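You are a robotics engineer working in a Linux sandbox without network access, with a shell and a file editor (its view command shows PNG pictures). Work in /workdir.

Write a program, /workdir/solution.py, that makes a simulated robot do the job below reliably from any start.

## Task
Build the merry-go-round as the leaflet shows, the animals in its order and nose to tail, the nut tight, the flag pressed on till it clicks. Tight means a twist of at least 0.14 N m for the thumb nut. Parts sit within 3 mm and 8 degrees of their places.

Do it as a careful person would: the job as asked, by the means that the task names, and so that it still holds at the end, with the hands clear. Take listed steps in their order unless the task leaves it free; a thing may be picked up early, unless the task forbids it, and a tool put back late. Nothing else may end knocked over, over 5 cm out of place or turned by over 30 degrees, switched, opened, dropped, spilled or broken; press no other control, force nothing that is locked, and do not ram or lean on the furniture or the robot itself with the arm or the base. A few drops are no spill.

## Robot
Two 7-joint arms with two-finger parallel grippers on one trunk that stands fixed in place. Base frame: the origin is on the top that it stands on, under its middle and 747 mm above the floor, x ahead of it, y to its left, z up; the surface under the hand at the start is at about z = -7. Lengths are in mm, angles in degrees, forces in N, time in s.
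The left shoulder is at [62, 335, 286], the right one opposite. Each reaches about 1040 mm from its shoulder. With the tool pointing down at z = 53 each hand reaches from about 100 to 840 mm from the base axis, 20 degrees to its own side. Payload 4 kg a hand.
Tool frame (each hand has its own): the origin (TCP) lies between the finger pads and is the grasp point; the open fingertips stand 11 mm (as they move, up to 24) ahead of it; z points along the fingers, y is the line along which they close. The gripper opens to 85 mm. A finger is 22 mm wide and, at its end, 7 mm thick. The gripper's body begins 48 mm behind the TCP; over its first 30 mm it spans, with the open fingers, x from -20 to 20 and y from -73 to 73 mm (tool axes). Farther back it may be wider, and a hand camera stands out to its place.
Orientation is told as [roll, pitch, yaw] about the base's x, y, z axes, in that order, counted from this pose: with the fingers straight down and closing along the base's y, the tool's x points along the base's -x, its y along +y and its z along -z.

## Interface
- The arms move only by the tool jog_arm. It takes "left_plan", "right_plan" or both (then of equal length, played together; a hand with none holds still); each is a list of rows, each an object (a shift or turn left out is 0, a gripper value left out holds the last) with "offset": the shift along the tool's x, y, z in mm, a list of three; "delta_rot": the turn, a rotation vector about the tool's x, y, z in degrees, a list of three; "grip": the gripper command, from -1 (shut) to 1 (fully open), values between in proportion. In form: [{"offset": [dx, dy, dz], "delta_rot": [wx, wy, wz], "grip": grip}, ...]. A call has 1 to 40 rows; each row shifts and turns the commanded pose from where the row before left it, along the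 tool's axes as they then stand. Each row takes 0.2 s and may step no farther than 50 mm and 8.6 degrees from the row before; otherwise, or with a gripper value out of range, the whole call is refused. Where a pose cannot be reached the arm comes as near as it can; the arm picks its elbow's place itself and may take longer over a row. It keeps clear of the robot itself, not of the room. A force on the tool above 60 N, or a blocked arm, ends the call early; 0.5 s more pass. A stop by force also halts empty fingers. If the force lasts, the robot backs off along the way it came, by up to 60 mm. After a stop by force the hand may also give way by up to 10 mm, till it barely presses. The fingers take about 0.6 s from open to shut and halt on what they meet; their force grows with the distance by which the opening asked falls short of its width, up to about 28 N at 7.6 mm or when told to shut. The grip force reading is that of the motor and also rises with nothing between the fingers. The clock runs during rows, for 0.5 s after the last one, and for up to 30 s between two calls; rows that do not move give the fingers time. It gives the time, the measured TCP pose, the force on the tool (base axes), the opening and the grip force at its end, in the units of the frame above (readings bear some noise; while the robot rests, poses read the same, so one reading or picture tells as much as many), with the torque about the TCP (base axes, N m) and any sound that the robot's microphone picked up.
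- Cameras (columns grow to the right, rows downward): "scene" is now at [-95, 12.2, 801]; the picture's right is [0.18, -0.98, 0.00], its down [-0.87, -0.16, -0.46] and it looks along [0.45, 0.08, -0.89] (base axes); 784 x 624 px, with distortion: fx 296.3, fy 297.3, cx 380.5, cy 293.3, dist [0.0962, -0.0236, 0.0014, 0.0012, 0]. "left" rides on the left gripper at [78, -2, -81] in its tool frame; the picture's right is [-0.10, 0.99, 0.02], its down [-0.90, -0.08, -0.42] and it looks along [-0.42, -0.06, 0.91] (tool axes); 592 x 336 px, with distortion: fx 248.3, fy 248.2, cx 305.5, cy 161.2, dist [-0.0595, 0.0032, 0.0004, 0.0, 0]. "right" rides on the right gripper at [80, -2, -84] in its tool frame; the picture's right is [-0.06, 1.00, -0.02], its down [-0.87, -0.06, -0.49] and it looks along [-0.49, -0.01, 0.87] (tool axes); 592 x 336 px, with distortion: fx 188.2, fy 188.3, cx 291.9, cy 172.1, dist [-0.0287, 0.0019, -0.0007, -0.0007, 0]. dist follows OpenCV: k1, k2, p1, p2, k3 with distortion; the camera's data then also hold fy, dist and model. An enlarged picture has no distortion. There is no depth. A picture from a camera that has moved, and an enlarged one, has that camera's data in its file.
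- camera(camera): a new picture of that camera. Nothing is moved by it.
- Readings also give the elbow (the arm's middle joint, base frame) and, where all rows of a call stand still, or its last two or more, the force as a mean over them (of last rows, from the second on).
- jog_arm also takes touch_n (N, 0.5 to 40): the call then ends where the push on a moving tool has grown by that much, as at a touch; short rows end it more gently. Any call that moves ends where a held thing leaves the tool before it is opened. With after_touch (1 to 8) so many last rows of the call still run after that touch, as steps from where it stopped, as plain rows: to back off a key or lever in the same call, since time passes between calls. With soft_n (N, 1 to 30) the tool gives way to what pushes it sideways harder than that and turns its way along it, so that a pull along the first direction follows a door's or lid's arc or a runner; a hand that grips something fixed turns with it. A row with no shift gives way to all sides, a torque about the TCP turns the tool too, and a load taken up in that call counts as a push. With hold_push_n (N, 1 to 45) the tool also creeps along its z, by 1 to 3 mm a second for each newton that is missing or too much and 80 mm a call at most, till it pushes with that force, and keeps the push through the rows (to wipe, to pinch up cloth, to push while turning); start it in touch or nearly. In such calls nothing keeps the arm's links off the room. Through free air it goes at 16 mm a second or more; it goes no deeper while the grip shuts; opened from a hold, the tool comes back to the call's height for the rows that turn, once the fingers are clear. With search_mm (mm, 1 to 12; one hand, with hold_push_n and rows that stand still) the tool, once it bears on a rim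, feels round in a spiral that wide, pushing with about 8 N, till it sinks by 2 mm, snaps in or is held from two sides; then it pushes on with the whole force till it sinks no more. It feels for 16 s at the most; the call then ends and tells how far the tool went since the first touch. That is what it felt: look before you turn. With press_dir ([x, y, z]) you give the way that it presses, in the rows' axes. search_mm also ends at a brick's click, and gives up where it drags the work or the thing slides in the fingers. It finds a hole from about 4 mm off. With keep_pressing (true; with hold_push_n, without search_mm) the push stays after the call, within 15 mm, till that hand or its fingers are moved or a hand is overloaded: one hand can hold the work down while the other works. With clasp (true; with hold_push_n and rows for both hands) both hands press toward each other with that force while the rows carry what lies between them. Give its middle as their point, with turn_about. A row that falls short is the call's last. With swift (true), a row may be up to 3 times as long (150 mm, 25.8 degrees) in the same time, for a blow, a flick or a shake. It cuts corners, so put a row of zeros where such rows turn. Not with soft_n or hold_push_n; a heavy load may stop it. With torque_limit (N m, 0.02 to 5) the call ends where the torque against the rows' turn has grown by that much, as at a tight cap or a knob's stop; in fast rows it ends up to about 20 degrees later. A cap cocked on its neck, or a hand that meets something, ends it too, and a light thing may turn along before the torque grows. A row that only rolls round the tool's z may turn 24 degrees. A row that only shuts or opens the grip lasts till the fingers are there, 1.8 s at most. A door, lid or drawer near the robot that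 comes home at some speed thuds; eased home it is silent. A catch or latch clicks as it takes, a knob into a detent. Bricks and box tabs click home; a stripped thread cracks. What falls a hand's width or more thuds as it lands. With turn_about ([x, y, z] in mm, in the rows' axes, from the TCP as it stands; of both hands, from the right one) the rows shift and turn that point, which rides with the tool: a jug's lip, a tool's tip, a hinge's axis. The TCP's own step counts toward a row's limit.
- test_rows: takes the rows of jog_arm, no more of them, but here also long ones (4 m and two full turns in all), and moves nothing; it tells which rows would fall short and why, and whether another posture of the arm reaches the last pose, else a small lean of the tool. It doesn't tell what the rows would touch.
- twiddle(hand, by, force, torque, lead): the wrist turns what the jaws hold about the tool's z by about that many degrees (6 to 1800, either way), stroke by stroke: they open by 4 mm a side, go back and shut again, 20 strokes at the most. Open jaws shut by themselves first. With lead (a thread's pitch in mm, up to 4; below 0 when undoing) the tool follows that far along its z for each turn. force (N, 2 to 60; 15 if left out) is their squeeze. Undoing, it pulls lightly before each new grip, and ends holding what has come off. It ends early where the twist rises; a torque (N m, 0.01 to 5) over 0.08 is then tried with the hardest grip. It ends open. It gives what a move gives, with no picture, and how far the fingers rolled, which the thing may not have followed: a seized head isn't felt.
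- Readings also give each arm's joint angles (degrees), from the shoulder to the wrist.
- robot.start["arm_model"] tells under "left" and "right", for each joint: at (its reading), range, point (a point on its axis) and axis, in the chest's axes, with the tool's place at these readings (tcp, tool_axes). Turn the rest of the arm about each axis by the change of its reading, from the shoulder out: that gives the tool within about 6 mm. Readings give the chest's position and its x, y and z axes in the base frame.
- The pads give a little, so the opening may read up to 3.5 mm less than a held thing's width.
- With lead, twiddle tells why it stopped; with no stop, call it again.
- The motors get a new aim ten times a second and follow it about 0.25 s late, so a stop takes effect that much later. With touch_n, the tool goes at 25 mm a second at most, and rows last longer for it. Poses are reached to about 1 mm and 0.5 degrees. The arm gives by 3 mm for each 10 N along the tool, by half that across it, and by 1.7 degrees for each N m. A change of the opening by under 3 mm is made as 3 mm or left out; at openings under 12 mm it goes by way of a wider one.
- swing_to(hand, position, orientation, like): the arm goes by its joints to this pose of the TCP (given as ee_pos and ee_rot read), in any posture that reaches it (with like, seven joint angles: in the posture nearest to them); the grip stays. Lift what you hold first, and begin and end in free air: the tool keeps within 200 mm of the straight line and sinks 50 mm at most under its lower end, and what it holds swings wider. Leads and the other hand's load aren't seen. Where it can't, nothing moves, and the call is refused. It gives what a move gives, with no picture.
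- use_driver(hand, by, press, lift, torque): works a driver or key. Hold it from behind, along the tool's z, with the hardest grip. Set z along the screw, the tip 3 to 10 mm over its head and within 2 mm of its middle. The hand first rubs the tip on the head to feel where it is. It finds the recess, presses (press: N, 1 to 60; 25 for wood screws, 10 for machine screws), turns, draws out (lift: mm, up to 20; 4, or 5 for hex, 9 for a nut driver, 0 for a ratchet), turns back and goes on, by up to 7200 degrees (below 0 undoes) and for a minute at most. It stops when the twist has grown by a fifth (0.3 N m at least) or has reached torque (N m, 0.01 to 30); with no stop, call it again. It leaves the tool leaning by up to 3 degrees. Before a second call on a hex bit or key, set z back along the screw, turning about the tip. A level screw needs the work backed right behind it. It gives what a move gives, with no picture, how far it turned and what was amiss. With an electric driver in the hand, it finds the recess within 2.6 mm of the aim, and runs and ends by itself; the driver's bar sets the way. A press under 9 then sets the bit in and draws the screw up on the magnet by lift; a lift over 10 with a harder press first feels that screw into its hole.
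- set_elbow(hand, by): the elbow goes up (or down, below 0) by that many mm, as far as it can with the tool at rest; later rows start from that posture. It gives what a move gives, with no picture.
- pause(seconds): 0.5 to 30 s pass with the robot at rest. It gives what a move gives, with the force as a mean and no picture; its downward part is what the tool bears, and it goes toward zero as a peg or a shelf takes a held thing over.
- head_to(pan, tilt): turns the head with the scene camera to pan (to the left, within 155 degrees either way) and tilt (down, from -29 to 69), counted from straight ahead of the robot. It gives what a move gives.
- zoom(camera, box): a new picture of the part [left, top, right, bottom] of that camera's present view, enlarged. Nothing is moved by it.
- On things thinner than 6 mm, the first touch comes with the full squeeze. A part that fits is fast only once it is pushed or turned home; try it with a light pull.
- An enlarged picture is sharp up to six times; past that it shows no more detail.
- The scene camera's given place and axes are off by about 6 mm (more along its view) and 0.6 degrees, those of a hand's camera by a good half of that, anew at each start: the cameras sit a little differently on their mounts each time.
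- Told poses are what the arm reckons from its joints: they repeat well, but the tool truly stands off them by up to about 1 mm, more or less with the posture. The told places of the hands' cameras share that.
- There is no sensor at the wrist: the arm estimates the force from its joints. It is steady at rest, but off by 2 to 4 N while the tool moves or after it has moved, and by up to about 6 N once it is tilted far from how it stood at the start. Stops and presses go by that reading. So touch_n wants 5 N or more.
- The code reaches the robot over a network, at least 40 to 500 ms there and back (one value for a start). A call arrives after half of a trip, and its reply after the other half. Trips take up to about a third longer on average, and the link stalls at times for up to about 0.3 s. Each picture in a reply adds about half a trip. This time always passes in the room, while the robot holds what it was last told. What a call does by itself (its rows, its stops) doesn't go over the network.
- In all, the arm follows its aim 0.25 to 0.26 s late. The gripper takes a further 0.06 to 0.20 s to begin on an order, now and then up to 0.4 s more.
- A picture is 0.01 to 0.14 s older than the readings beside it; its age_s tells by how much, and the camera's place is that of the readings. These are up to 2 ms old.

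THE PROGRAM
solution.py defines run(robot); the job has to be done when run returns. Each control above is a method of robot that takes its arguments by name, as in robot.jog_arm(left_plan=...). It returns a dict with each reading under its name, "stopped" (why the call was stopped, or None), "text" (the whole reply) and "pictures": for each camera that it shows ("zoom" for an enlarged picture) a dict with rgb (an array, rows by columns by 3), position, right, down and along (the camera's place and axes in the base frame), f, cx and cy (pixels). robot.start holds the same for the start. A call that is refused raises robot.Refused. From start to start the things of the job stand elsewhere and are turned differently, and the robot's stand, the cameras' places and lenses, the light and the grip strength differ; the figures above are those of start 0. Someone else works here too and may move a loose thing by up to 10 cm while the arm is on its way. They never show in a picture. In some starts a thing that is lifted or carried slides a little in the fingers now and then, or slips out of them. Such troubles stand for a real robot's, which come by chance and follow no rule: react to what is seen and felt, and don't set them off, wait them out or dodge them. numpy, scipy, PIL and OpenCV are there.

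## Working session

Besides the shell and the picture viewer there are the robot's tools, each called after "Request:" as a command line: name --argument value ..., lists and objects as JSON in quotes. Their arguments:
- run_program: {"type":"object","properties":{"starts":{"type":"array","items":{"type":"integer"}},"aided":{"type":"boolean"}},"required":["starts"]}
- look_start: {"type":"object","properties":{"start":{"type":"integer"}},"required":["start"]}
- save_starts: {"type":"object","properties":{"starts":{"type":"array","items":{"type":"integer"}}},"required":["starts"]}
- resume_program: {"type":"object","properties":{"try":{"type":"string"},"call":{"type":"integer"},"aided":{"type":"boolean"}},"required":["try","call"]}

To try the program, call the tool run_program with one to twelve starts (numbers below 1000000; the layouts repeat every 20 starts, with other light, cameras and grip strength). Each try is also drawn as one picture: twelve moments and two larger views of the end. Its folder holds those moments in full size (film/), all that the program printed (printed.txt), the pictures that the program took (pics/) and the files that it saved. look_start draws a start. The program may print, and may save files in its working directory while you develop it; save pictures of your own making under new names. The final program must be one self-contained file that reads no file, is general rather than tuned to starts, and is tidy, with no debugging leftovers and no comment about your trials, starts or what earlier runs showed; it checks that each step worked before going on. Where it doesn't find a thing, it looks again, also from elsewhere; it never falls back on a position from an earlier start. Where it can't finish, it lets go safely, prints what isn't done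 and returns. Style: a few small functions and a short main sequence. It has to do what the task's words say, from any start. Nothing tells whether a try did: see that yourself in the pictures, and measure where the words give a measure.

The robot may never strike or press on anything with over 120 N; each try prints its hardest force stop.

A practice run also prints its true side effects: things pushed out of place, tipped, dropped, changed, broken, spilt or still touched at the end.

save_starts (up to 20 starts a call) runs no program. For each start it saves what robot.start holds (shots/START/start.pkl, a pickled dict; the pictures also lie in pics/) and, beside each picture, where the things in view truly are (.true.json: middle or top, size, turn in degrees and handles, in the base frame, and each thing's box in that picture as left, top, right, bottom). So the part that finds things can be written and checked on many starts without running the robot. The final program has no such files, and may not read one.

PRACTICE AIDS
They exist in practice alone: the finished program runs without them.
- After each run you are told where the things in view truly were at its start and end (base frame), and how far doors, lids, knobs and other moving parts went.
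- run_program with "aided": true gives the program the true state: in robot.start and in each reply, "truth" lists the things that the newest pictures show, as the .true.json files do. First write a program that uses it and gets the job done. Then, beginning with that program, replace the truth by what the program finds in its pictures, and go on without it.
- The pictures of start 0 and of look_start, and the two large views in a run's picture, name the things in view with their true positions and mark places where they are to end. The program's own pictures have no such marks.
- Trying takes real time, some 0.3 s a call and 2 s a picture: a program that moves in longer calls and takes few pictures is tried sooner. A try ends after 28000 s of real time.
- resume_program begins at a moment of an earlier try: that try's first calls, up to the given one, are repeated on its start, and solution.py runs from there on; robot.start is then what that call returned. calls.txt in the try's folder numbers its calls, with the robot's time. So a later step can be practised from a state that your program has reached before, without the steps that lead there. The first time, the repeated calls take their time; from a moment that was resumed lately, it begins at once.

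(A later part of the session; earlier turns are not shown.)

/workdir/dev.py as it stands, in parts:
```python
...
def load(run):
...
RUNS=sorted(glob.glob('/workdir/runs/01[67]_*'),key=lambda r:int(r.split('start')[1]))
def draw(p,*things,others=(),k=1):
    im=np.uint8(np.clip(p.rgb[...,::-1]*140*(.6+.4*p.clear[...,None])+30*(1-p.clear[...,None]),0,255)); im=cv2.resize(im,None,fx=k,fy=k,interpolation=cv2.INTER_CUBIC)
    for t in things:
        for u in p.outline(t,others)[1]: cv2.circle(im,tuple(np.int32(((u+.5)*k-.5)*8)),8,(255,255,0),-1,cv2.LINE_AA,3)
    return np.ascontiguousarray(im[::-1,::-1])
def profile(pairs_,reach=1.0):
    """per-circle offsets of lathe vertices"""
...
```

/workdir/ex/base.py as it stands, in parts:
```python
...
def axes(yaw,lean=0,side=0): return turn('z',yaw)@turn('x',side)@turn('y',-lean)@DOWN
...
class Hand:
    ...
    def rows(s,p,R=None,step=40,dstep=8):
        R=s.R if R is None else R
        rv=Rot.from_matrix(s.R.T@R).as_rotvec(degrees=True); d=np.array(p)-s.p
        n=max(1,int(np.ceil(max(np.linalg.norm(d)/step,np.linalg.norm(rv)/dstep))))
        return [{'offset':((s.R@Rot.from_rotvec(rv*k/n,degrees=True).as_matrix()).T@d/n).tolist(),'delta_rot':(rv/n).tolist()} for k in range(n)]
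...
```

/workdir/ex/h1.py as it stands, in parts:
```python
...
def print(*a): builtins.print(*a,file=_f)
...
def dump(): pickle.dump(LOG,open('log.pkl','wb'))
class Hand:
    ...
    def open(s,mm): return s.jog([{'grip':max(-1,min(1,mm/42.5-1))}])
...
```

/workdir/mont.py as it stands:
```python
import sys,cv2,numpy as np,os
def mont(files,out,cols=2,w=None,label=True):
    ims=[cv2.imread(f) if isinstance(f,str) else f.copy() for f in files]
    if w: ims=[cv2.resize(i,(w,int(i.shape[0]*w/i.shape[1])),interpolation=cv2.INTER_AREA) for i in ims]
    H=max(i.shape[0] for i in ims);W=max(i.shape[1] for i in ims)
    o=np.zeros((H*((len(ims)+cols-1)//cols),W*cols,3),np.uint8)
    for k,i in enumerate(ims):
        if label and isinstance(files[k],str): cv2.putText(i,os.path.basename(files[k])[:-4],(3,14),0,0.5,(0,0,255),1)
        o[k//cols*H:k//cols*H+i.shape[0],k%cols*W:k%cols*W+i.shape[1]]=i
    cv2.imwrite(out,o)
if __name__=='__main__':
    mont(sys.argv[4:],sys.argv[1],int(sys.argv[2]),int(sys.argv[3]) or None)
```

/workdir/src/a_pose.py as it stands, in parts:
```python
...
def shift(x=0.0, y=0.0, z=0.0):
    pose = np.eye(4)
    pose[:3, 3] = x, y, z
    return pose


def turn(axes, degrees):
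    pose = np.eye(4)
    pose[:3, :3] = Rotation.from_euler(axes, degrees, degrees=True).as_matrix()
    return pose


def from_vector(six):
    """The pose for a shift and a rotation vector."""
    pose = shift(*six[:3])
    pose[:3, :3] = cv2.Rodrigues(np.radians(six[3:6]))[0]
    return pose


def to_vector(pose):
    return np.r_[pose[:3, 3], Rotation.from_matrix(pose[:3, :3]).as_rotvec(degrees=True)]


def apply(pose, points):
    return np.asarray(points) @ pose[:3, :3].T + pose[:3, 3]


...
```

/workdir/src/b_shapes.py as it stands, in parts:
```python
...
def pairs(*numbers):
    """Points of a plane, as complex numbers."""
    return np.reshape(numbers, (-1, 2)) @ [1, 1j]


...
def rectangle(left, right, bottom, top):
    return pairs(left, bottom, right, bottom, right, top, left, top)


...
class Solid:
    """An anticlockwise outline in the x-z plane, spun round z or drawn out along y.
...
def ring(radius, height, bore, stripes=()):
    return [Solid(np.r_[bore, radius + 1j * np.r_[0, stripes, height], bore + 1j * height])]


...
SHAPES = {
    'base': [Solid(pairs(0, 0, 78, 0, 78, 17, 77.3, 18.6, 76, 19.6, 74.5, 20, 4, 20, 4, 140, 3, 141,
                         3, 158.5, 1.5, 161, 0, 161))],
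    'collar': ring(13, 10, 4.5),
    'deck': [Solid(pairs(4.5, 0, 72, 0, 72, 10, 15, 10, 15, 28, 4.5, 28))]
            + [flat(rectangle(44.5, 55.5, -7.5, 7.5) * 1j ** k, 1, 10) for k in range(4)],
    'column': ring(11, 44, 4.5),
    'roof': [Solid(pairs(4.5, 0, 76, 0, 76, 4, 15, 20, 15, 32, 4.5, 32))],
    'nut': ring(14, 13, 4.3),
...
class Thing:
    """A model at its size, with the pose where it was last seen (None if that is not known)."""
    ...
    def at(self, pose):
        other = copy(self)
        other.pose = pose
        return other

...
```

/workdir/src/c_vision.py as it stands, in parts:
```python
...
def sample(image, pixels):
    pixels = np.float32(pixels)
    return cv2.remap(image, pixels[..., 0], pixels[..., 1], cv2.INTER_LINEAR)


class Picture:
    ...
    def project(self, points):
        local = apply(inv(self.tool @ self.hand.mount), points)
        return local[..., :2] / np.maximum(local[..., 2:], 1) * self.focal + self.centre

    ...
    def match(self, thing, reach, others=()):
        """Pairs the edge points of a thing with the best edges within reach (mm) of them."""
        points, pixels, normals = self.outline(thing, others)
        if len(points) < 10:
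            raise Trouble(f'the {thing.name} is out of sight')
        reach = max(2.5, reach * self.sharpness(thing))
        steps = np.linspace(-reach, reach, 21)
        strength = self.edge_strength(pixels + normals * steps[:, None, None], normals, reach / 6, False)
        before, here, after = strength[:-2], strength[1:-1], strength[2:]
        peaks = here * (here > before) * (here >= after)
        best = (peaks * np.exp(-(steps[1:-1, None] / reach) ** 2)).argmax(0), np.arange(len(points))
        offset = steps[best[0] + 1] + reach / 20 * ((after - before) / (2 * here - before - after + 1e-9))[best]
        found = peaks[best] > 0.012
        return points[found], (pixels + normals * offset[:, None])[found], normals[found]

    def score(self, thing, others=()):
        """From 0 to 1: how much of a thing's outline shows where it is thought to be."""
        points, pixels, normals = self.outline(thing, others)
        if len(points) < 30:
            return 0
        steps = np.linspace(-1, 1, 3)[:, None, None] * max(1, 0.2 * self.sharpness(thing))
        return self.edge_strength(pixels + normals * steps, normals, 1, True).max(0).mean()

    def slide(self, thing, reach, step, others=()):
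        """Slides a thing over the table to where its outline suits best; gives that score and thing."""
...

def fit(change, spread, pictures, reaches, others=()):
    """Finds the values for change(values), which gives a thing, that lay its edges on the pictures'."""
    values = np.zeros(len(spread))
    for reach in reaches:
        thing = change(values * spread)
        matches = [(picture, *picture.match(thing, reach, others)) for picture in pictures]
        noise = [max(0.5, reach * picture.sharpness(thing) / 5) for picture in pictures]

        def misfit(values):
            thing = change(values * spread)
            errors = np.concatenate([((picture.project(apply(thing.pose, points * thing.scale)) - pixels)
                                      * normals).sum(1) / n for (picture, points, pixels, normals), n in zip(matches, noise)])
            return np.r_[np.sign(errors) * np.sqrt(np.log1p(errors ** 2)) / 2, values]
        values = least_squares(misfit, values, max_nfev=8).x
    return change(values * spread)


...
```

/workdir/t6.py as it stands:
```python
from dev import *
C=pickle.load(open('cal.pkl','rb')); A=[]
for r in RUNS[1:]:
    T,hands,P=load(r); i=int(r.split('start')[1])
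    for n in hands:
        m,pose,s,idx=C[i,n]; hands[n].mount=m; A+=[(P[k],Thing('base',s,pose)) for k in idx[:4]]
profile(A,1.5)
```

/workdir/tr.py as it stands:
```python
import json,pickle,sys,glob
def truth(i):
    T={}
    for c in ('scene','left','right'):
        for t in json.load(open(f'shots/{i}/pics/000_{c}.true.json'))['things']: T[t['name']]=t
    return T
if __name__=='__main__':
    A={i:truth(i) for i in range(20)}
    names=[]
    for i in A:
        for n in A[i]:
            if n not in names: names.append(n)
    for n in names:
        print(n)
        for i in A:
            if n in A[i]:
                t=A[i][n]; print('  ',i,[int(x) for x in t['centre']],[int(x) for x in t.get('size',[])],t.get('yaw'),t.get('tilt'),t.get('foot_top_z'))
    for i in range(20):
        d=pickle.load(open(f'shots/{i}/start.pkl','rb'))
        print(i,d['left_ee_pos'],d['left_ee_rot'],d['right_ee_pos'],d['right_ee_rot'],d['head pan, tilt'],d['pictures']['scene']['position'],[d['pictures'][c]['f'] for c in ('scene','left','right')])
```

```bash
cd /workdir && python - <<'E'
s=open('src/b_shapes.py').read()
s=s.replace("78, 17, 77.3, 18.6, 76, 19.6, 74.5, 20,","78, 14.8, 77.6, 15.6, 76.8, 16.3, 68, 20,")
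open('src/b_shapes.py','w').write(s)
s=open('src/c_vision.py').read()
s=s[:s.index('def fit(')]+'''def solve(change, spread, matches):
    """The thing change(values) that lies best on matched edges; spread is how large the values may be."""
    def misfit(values):
        thing = change(values * spread)
        errors = np.concatenate([((picture.project(apply(thing.pose, points * thing.scale)) - pixels) * normals).sum(1)
                                 for picture, points, pixels, normals in matches])
        return np.r_[np.sign(errors) * np.sqrt(np.log1p(errors ** 2)) / 2, values]
    return change(least_squares(misfit, np.zeros(len(spread)), max_nfev=2 * len(spread)).x * spread)


def fit(thing, pictures, spread, reaches=(2, 1.2, 0.7, 0.5), others=()):
    """The thing moved onto its edges; spread tells how far off it may be, along and about the base's axes."""
    pivot = shift(*thing.middle)
    rest = inv(pivot) @ thing.pose
    for reach in reaches:
        matches = [picture.match(thing, reach, others) for picture in pictures]
        thing = solve(lambda six: thing.at(pivot @ from_vector(six) @ rest), spread, matches)
    return thing

'''
s=s.replace("return points[found], (pixels + normals * offset[:, None])[found], normals[found]","return self, points[found], (pixels + normals * offset[:, None])[found], normals[found] * 5 / reach")
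open('src/c_vision.py','w').write(s)
E
cat > t5.py <<'E'
from dev import *
from tr import truth
out={}
for r in RUNS:
    T,hands,P=load(r); i=int(r.split('start')[1]); t0=time.time()
    for n,h in hands.items():
        pics=[p for p in P if p.tag in('cal','wide') and p.hand is h]
        best=[]
        for t in (T['base'],truth(i)['merry-go-round base'])[:2 if i in(0,15) else 1]:
            s=(T['rack']['size'][0]+T['rack']['size'][1]+t['size'][0]+T['deck']['size'][0]+T['roof']['size'][0])/(280+150+156+144+152); b0=Thing('base',s,shift(*t['centre'][:2],t['foot_top_z'][0]))
            good=[]
            for p in pics:
                try: f=fit(p.slide(b0,12,3)[1],[p],(5,5,10,.5,.5,0),(5,3,1.5,.7))
                except Trouble: continue
                if p.score(f)>.65: good.append(p.match(f,.7))
            if len(good)>len(best): best,b=good,b0
        def change(v):
            h.mount=h.told@from_vector(v); o=b.at(shift(*v[6:9])@b.pose); o.scale=b.scale*(1+v[9]); return o
        f=solve(change,np.array([3,3,5,.35,.35,.35,20,20,20,float(sys.argv[1])]),best); best=[m[0] for m in best]
        print(i,n[0],len(best),to_vector(inv(h.told)@h.mount).round(1),(f.pose-b.pose)[:3,3],round(156*(f.scale-b.scale),2),np.array([p.score(f) for p in best]).min().round(2))
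        out[i,n]=h.mount,f.pose,f.scale,[P.index(p) for p in best]
pickle.dump(out,open('cal.pkl','wb')); print(time.time()-t0)
E
python t5.py .1 | cut -c1-120; python t5.py 1e-5 >/dev/null; python t6.py; 
```

```text
0 l 9 [ 2.1  3.2  1.6 -0.4  0.2  0.3] [-0.15 -0.43 -0.62] -0.15 0.8
0 r 4 [ 3.1 -0.2  3.5 -0.2 -0.1  0.3] [0.11 0.64 1.36] -0.81 0.78
1 l 9 [ 2.5  2.  -4.  -0.2 -0.1  0. ] [-0.42  0.4   0.35] -0.1 0.79
1 r 9 [ 0.5 -0.2 -8.4  0.2 -0.  -0.3] [-0.67 -0.06  1.48] -0.88 0.66
2 l 6 [ 6.8 -0.8 -1.9  0.   0.  -0.3] [-0.13 -0.18 -1.18] -0.56 0.81
2 r 9 [-0.8 -5.3 -0.9  0.1  0.1 -0.1] [-0.03 -0.1   0.22] -0.39 0.8
3 l 9 [ 2.5  2.5  2.8 -0.3  0.   0.1] [-0.1   0.35  0.57] -0.32 0.78
3 r 8 [ 1.6 -1.1  0.8 -0.3 -0.2  0.3] [0.24 0.24 0.48] 0.36 0.8
4 l 9 [ 3.3  2.3 -2.3  0.1 -0.  -0.2] [-0.5   0.43  0.53] -1.05 0.8
4 r 9 [-3.1 -4.3 -2.4 -0.   0.4 -0.4] [ 0.05 -0.44  0.28] -0.59 0.79
5 l 9 [ 1.   0.2 -1.7 -0.5  0.2  0. ] [-0.41 -0.49  0.11] -0.45 0.8
5 r 9 [-1.4 -2.5  4.4 -0.4  0.1 -0.2] [-0.04 -0.35  0.47] -0.56 0.81
6 l 7 [ 0.1 -2.7 -0.3 -0.1  0.1 -0.4] [-0.3  -0.77 -0.17] -0.59 0.76
6 r 7 [-4.7 -1.5  1.9  0.3 -0.2  0.1] [ 0.   -0.86  1.52] -0.7 0.81
9 l 8 [ 1.9  1.6  0.7 -0.1  0.   0.4] [-0.09 -0.29  0.54] -0.01 0.81
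9 r 9 [-0.   1.8 -1.3 -0.1  0.  -0.1] [ 0.34 -1.1   1.49] -0.39 0.8
11 l 9 [ 1.9  1.8 -2.5 -0.  -0.4 -0. ] [-0.12 -0.04 -0.89] -0.09 0.78
11 r 9 [-1.3 -2.2 -4.  -0.4 -0.4  0. ] [ 0.11  0.31 -0.29] -0.24 0.8
12 l 9 [ 2.5 -2.   1.   0.2  0.2 -0.2] [ 0.05  0.1  -0.25] -0.06 0.77
12 r 9 [-2.2 -1.4 -3.   0.2  0.1 -0.4] [-0.43  0.27  0.4 ] -0.7 0.81
14 l 9 [-0.4 -1.4 -4.  -0.2  0.2  0. ] [0.44 0.55 0.73] 0.71 0.74
14 r 8 [ 0.4 -1.3 -6.5  0.3  0.2  0.3] [-0.84 -1.48  1.63] -0.15 0.74
15 l 4 [-0.1 -4.  -0.4 -0.3  0.   0.1] [ 0.14 -0.03  0.84] -0.86 0.84
15 r 8 [ 0.2 -2.  -1.2 -0.4  0.   0. ] [0.19 0.22 0.88] -1.0 0.78
17 l 9 [ 0.3  0.6 -8.7 -0.  -0.1 -0.2] [ 0.15 -0.17  0.56] -0.47 0.8
17 r 9 [ 2.  -0.5 -2.   0.   0.1 -0.2] [ 0.58 -0.18  0.5 ] -0.17 0.81
0.9764580726623535Traceback (most recent call last):
  File "/workdir/t6.py", line 7, in <module>
    profile(A,1.5)
    ~~~~~~~^^^^^^^
  File "/workdir/dev.py", line 25, in profile
    pts,pix,n=p.match(t,reach,*o); pr=lambda q:p.project(apply(t.pose,q*t.scale)); u=pr(pts)
    ^^^^^^^^^
ValueError: too many values to unpack (expected 3)
```

```bash
cd /workdir && sed -i 's/pts,pix,n=p.match(t,reach,\*o);/_,pts,pix,n=p.match(t,reach,*o); n=unit(n);/' dev.py && sed -i 's/78, 0, 78, 14.8, 77.6, 15.6, 76.8, 16.3, 68, 20,/77.8, 0, 77.8, 15.2, 77.4, 16, 76.6, 16.7, 68, 20,/' src/b_shapes.py && python t5.py .002 >/dev/null; python t6.py; cat > t7.py <<'E'
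from dev import *
C=pickle.load(open('cal.pkl','rb')); A={}; ims=[]
names=sys.argv[1:]
for r in RUNS[1:]:
    T,hands,P=load(r); i=int(r.split('start')[1])
    for n in hands: hands[n].mount,_,s,_=C[i,n]
    for n in names:
        t=T[n]; pics=[p for p in P if p.tag in('near '+n,'far '+n)]
        if t['tilt']>1 or len(pics)<2: continue
        b=Thing(n,s,shift(*t['centre'][:2],t['foot_top_z'][0])@turn('z',t['yaw']))
        try: f=fit(b,pics,(3,3,3,.5,.5,2),(2,2,1,.7)); g=fit(f,pics[1:],(3,3,3,.5,.5,2),(1,.7,.5))
        except Trouble: continue
        A.setdefault(n,[]).append((pics,f,(f.pose-b.pose)[:3,3],(g.pose-f.pose)[2,3],[p.score(f) for p in pics]))
for n in names:
    print(n,'err',np.mean([a[2] for a in A[n]],0),np.std([a[2] for a in A[n]],0),'single dz',np.array([a[3] for a in A[n]]),'score',np.min([a[4] for a in A[n]],0))
    profile([(p,a[1]) for a in A[n] for p in a[0]],1.5)
    ims+=[draw(p,A[n][2][1])[:,140:452] for p in A[n][2][0]]
mont(ims,'v/a.png',4)
E
python t7.py collar nut column deck roof
```

```text
(77.8+15.2j) 1478 [-0.15 -0.15] mad 0.28
(77.4+16j) 2106 [-0.19  0.03] mad 0.28
(76.6+16.7j) 425 [-1.73  1.37] mad 0.49
(4+20j) 655 [0.05 0.11] mad 0.4
(4+140j) 585 [0.05 0.11] mad 0.73
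(3+141j) 461 [ 0.9  -0.17] mad 1.49
(3+158.5j) 145 [-0.06 -0.63] mad 0.37
(1.5+161j) 843 [-0.12  0.22] mad 1.25
collar err [ 0.36 -0.29  2.04] [0.39 0.14 1.12] single dz [-2.19  1.26 -3.25 -1.71 -2.22] score [0.94 0.97]
(4.5+0j) 61 [ 0.35 -0.8 ] mad 0.24
(13+0j) 155 [-0.2  -0.23] mad 0.18
(4.5+10j) 130 [-0.03 -0.03] mad 0.09
(13+10j) 390 [-0.01 -0.06] mad 0.11
nut err [-0.04 -0.06  0.7 ] [0.59 0.54 1.45] single dz [ 0.19 -1.47  0.51 -0.6  -0.92  0.73 -0.9   0.11  0.68] score [0.89 0.7 ]
(4.3+0j) 70 [ 0.1  -0.42] mad 0.15
(14+0j) 312 [-0.18 -0.31] mad 0.3
(4.3+13j) 216 [-0.   0.1] mad 0.1
(14+13j) 755 [ 0.01 -0.04] mad 0.11
column err [-0.11 -0.09  0.61] [0.65 0.44 0.75] single dz [-0.28 -0.01 -0.59  0.46  0.07 -0.66  0.7  -1.04 -1.06  0.52 -1.65 -0.19] score [0.89 0.7 ]
(4.5+0j) 53 [ 0.03 -0.3 ] mad 0.08
(11+0j) 327 [0.   0.18] mad 0.13
(4.5+44j) 312 [-0.02  0.08] mad 0.09
(11+44j) 792 [-0.01 -0.03] mad 0.09
deck err [-0.47  0.36 -0.11] [0.54 0.44 0.93] single dz [ 0.79 -1.97 -1.44 -0.81  0.31  0.15  0.25  0.33 -0.23 -0.66  0.04 -0.1 ] score [0.89 0.9 ]
(15+10j) 394 [-0.   -0.12] mad 0.19
(72+10j) 1723 [-0.11 -0.01] mad 0.21
(4.5+28j) 312 [-0.19  0.26] mad 0.19
(15+28j) 1048 [0.01 0.09] mad 0.21
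roof err [0.06 0.3  0.4 ] [0.52 0.28 1.  ] single dz [-2.65 -4.56 -1.05 -2.96 -4.42 -3.98 -1.76 -3.56 -2.31] score [0.95 0.9 ]
(4.5+0j) 47 [-0.06 -0.  ] mad 0.34
(76+0j) 140 [-1.06  0.58] mad 0.21
(76+4j) 1179 [-0.91  0.01] mad 0.23
(15+20j) 317 [-0.1  -0.12] mad 0.19
(4.5+32j) 234 [-0.16  0.5 ] mad 0.21
(15+32j) 763 [0.02 0.28] mad 0.22
```

View /workdir/v/a.png

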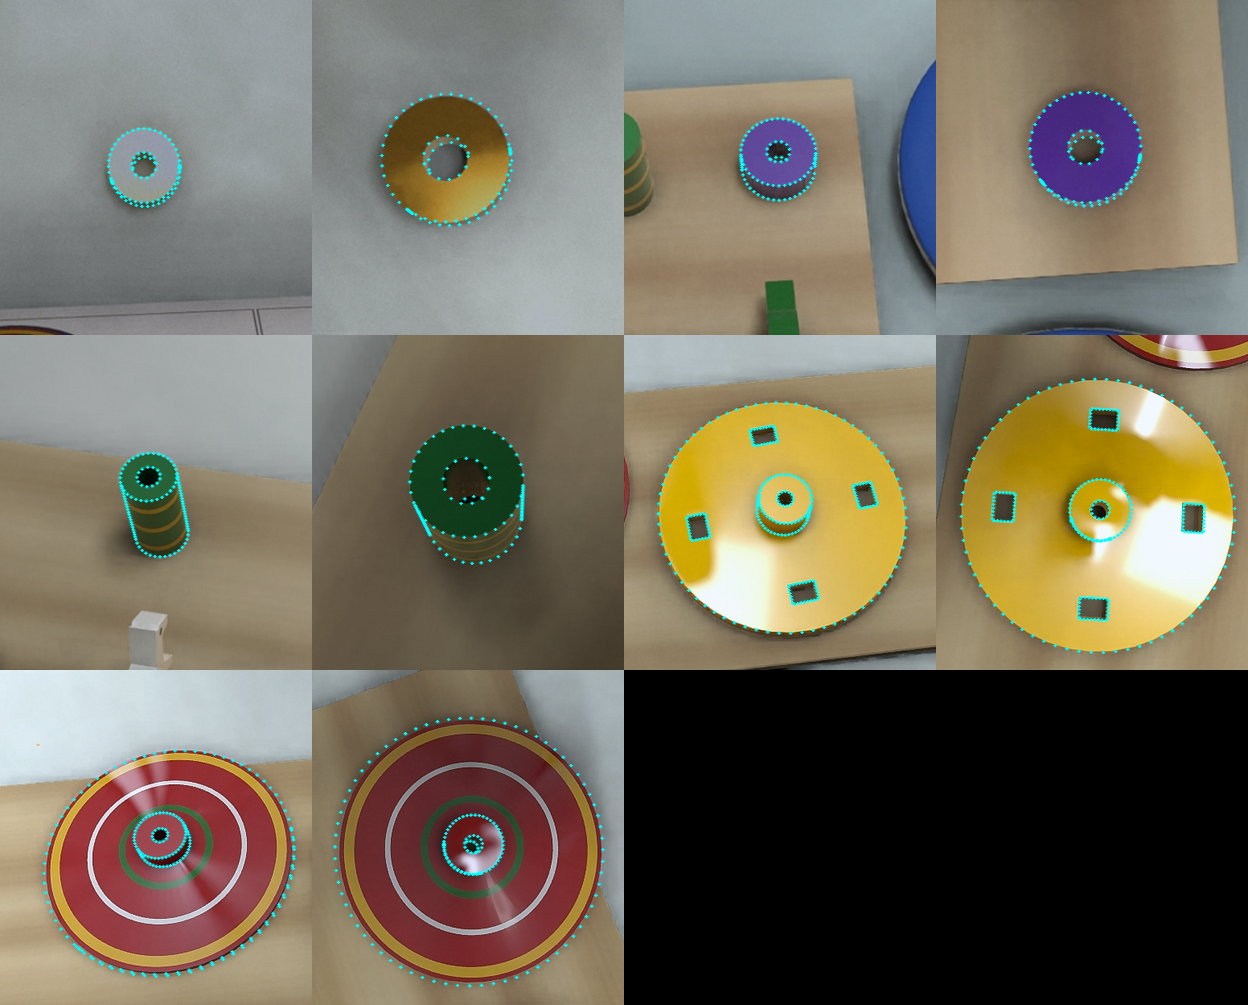

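```bash
cd /workdir && python - <<'E'
s=open('src/b_shapes.py').read()
s=s.replace("[Solid(pairs(4.5, 0, 76, 0, 76, 4, 15, 20, 15, 32, 4.5, 32))]","[Solid(np.r_[4.4, 75.8, np.interp([75.8, 72.5, 66.5, 46.5, 44, 26.5, 23, 15], [15, 75.8], [15 + 20j, 75.8 + 3j]),\n                         15 + 32j, 4.4 + 32j])]")
s=s.replace("ring(11, 44, 4.5)","ring(11, 44, 4.5, [6.8, 9.2, 20.8, 23.2, 34.8, 37.2])").replace("4.5, 0, 72, 0, 72, 10, 15, 10, 15, 28, 4.5, 28","4.4, 0, 71.9, 0, 71.9, 10, 15, 10, 15, 28, 4.4, 28").replace("77.8, 0, 77.8, 15.2, 77.4, 16, 76.6, 16.7,","77.6, 0, 77.6, 15.2, 77.2, 16, 76.2, 16.8,").replace("4, 140, 3, 141,","4, 140, 3, 142,")
open('src/b_shapes.py','w').write(s)
E
python t5.py .002 >/dev/null; python t7.py column roof; cat > t8.py <<'E'
from dev import *
C=pickle.load(open('cal.pkl','rb')); A={}; rows=[]
names='base deck roof collar nut flag column horse elephant parrot fish'.split()
for r in RUNS:
    T,hands,P=load(r); i=int(r.split('start')[1]); row=[]
    for n in hands: hands[n].mount,_,s,_=C[i,n]
    for n in names+['rack']:
        for p in P:
            if p.tag=='wide' and (p.hand.name=='left')==(n in('deck','roof')):
                u=p.project(np.array(T[n]['centre'])+{'base':[0,40,-55],'deck':[0,30,0],'roof':[0,56,-8],'rack':[0,0,7],'horse':[0,0,8]}.get(n,0)); 
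                if sample(p.clear,u[None,None])[0,0]>.9: A.setdefault(n,[]).append(sample(cv2.GaussianBlur(p.rgb,(0,0),1.5),u[None,None])[0,0])
                if n in('collar','horse','fish','flag','column','nut'): row.append(cv2.resize(np.uint8(np.clip(cv2.getRectSubPix(p.rgb,(35,35),tuple(u))[::-1,::-1,::-1]*170,0,255)),None,fx=2,fy=2))
    rows.append(np.hstack(row))
cv2.imwrite('v/a.png',np.vstack(rows))
for n,v in A.items():
    h=cv2.cvtColor(np.float32(v)[None],cv2.COLOR_RGB2HSV)[0]; m=np.median(h[:,0]); h[:,0]=(h[:,0]-m+180)%360-180+m; print(n,*np.percentile(h,[10,50,90],axis=0).T)
E
python t8.py
```

```text
column err [-0.08 -0.14  0.32] [0.67 0.51 0.74] single dz [-0.66  1.23 -0.94 -0.05 -0.36 -1.04  0.27 -1.41 -1.41  0.16 -2.28 -0.75] score [0.91 0.79]
(4.5+0j) 54 [-0.07 -0.05] mad 0.12
(11+0j) 321 [-0.01  0.3 ] mad 0.12
(11+6.8j) 322 [ 0.21 -0.73] mad 0.23
(11+9.2j) 322 [0.18 0.36] mad 0.18
(11+20.8j) 322 [-0.4  -1.57] mad 0.24
(11+23.2j) 322 [-0.28 -0.27] mad 0.2
(11+34.8j) 319 [-0.53 -1.27] mad 0.29
(11+37.2j) 318 [-0.39 -0.01] mad 0.19
(4.5+44j) 312 [-0.03  0.09] mad 0.1
(11+44j) 792 [-0.04 -0.01] mad 0.08
roof err [-0.12  0.14  1.75] [0.34 0.26 0.56] single dz [-1.66 -0.61  0.25 -2.38  0.55  1.48 -1.48 -2.05 -1.86] score [0.92 0.95]
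(4.4+0j) 53 [-0.12  0.01] mad 0.28
(75.8+0j) 207 [-1.19 -1.11] mad 0.2
(75.8+3j) 1136 [-0.86 -0.71] mad 0.21
(72.5+3.92j) 1280 [-0.34 -0.06] mad 0.21
(66.5+5.6j) 1234 [-0.58 -0.37] mad 0.19
(46.5+11.19j) 916 [1.07 0.01] mad 0.33
(44+11.89j) 1206 [ 0.85 -1.32] mad 0.18
(26.5+16.78j) 762 [ 1.32 -1.44] mad 0.17
(23+17.76j) 905 [ 1.05 -1.77] mad 0.16
(15+20j) 314 [-0.08 -1.64] mad 0.19
(4.4+32j) 233 [-0.09 -1.03] mad 0.2
(15+32j) 781 [-0.   -1.11] mad 0.23
base [220.77 222.91 227.85] [0.63 0.71 0.77] [1.11 1.28 1.51]
deck [40.27 44.21 54.62] [0.41 0.64 0.81] [1.12 1.37 1.75]
roof [-4.13  5.56 18.27] [0.41 0.6  0.74] [0.86 1.08 1.32]
collar [39.55 43.69 50.45] [0.5  0.62 0.69] [0.54 0.79 1.07]
nut [257.22 263.16 267.8 ] [0.39 0.55 0.62] [0.65 0.91 1.05]
flag [290.21 334.58 375.79] [0.07 0.15 0.28] [0.65 0.92 1.1 ]
column [ 61.97  81.16 117.45] [0.29 0.45 0.56] [0.52 0.62 0.83]
horse [206.8  238.9  368.91] [0.02 0.06 0.11] [1.11 1.31 1.6 ]
elephant [226.03 241.91 308.33] [0.19 0.3  0.46] [0.46 0.56 1.1 ]
parrot [ 32.84  74.48 113.4 ] [0.34 0.39 0.58] [0.44 0.53 0.68]
fish [16.48 21.4  31.19] [0.5  0.64 0.78] [0.8 0.9 1.1]
rack [32.98 36.84 40.25] [0.23 0.31 0.35] [0.94 1.14 1.3 ]
```

View /workdir/v/a.png

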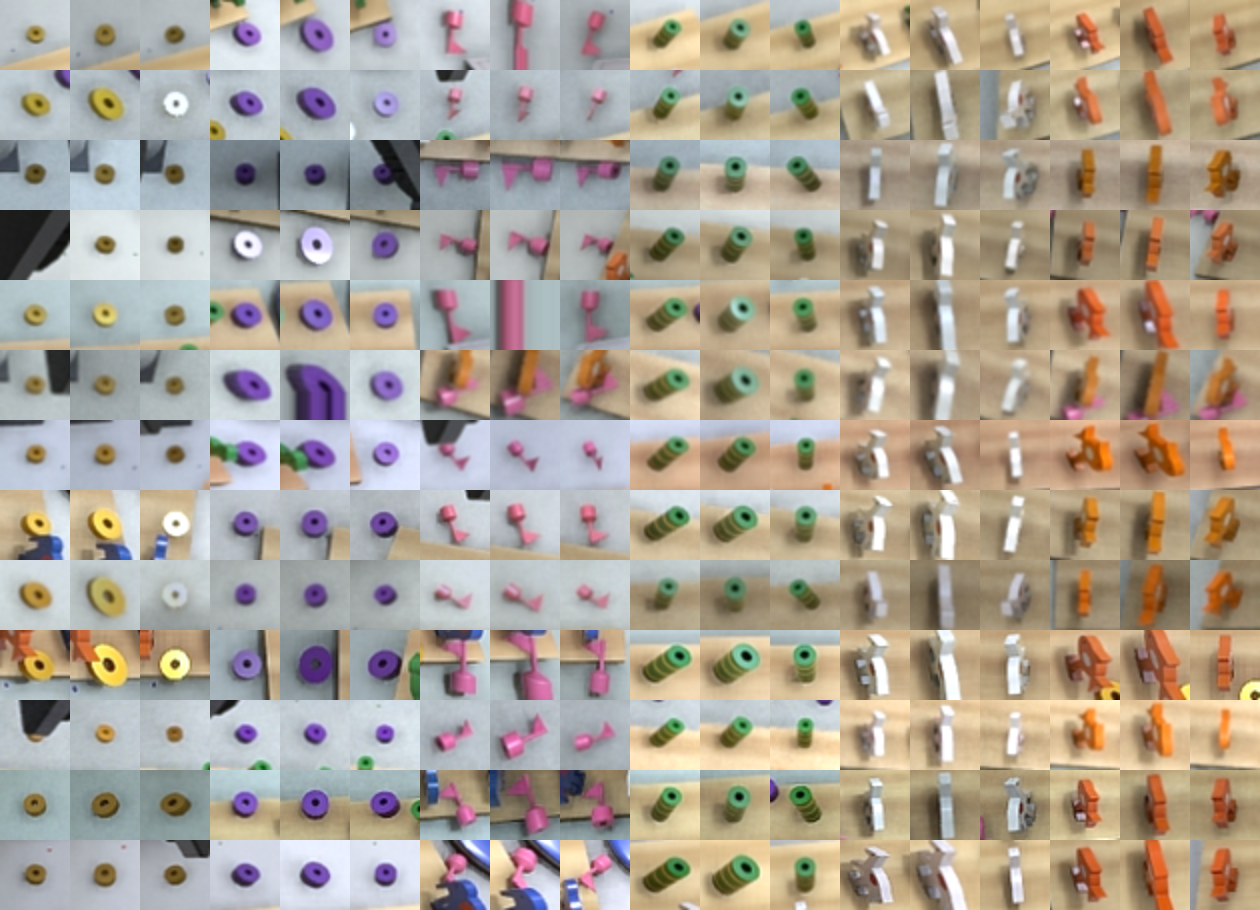

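```bash
cd /workdir && python - <<'E'
s=open('src/b_shapes.py').read()
s=s.replace("4.4, 75.8, np.interp([75.8, 72.5, 66.5, 46.5, 44, 26.5, 23, 15], [15, 75.8], [15 + 20j, 75.8 + 3j])","4.4, 75, np.interp([75, 72, 66, 48, 45, 28, 24, 15], [15, 75], [15 + 20j, 75 + 4j])")
s=s.replace("[6.8, 9.2, 20.8, 23.2, 34.8, 37.2]","[6, 9, 20, 23, 34, 37]")
open('src/b_shapes.py','w').write(s)
E
python t7.py column roof | grep -v "mad 0.[012]"; cat > t9.py <<'E'
from dev import *
C=pickle.load(open('cal.pkl','rb')); ims=[]
for r in RUNS[4:6]:
    T,hands,P=load(r); i=int(r.split('start')[1]); m,b,s,_=C[i,'right']; hands['right'].mount=m
    p=[p for p in P if p.tag=='leafz'][0]; t=T['leaflet']; print(t)
    L=Thing('leaflet',1,shift(*t['centre'][:2],b[2,3])@turn('z',t['yaw'])@shift(y=-95)@turn('x',-27),[Solid(rectangle(-210,210,0,297),2)])
    f=fit(p.slide(L,20,4)[1],[p],(9,9,9,3,3,3),(12,8,4,2,1,1)); print(p.score(f),to_vector(inv(L.pose)@f.pose))
    a,z=np.meshgrid(np.arange(-220,220,.4),np.arange(305,80 if ims else -5,-.4)); im=sample(p.rgb,p.project(apply(f.pose,np.dstack([a,0*a-1,z])))); im=np.uint8(np.clip(im[...,::-1]*170,0,255)).copy()
    for k in range(-220,220,20): cv2.putText(im,str(k),(int((k+220)/.4),12),0,.35,(0,0,255)); cv2.line(im,(int((k+220)/.4),0),(int((k+220)/.4),20),(0,0,255))
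    ims.append(im)
cv2.imwrite('v/a.png',np.vstack(ims)[:1150])
E
python t9.py
```

```text
column err [-0.07 -0.15  0.47] [0.63 0.52 0.73] single dz [-0.68 -0.08 -1.07 -0.24 -0.37 -0.92 -0.08 -1.58 -1.61  0.02 -2.33 -0.82] score [0.92 0.78]
roof err [0.01 0.24 0.48] [0.47 0.26 0.71] single dz [ 0.57 -1.35 -1.66  0.19 -1.02 -0.52  0.8   0.02  0.11] score [0.96 0.98]
{'name': 'leaflet', 'centre': [557.0, 23.0, 131.0], 'size': [420.0, 193.0, 265.0], 'yaw': -80.0, 'tilt': 0, 'foot_top_z': [-1.0, 264.0]}
0.9091092718269248 [-3.51 -0.78  7.66 -2.56 -0.15 -1.52]
{'name': 'leaflet', 'centre': [592.0, 61.0, 127.0], 'size': [420.0, 193.0, 265.0], 'yaw': -97.0, 'tilt': 0, 'foot_top_z': [-5.0, 260.0]}
0.9785729903765111 [-0.23 -6.94  5.84 -3.54 -0.28 -1.07]
```

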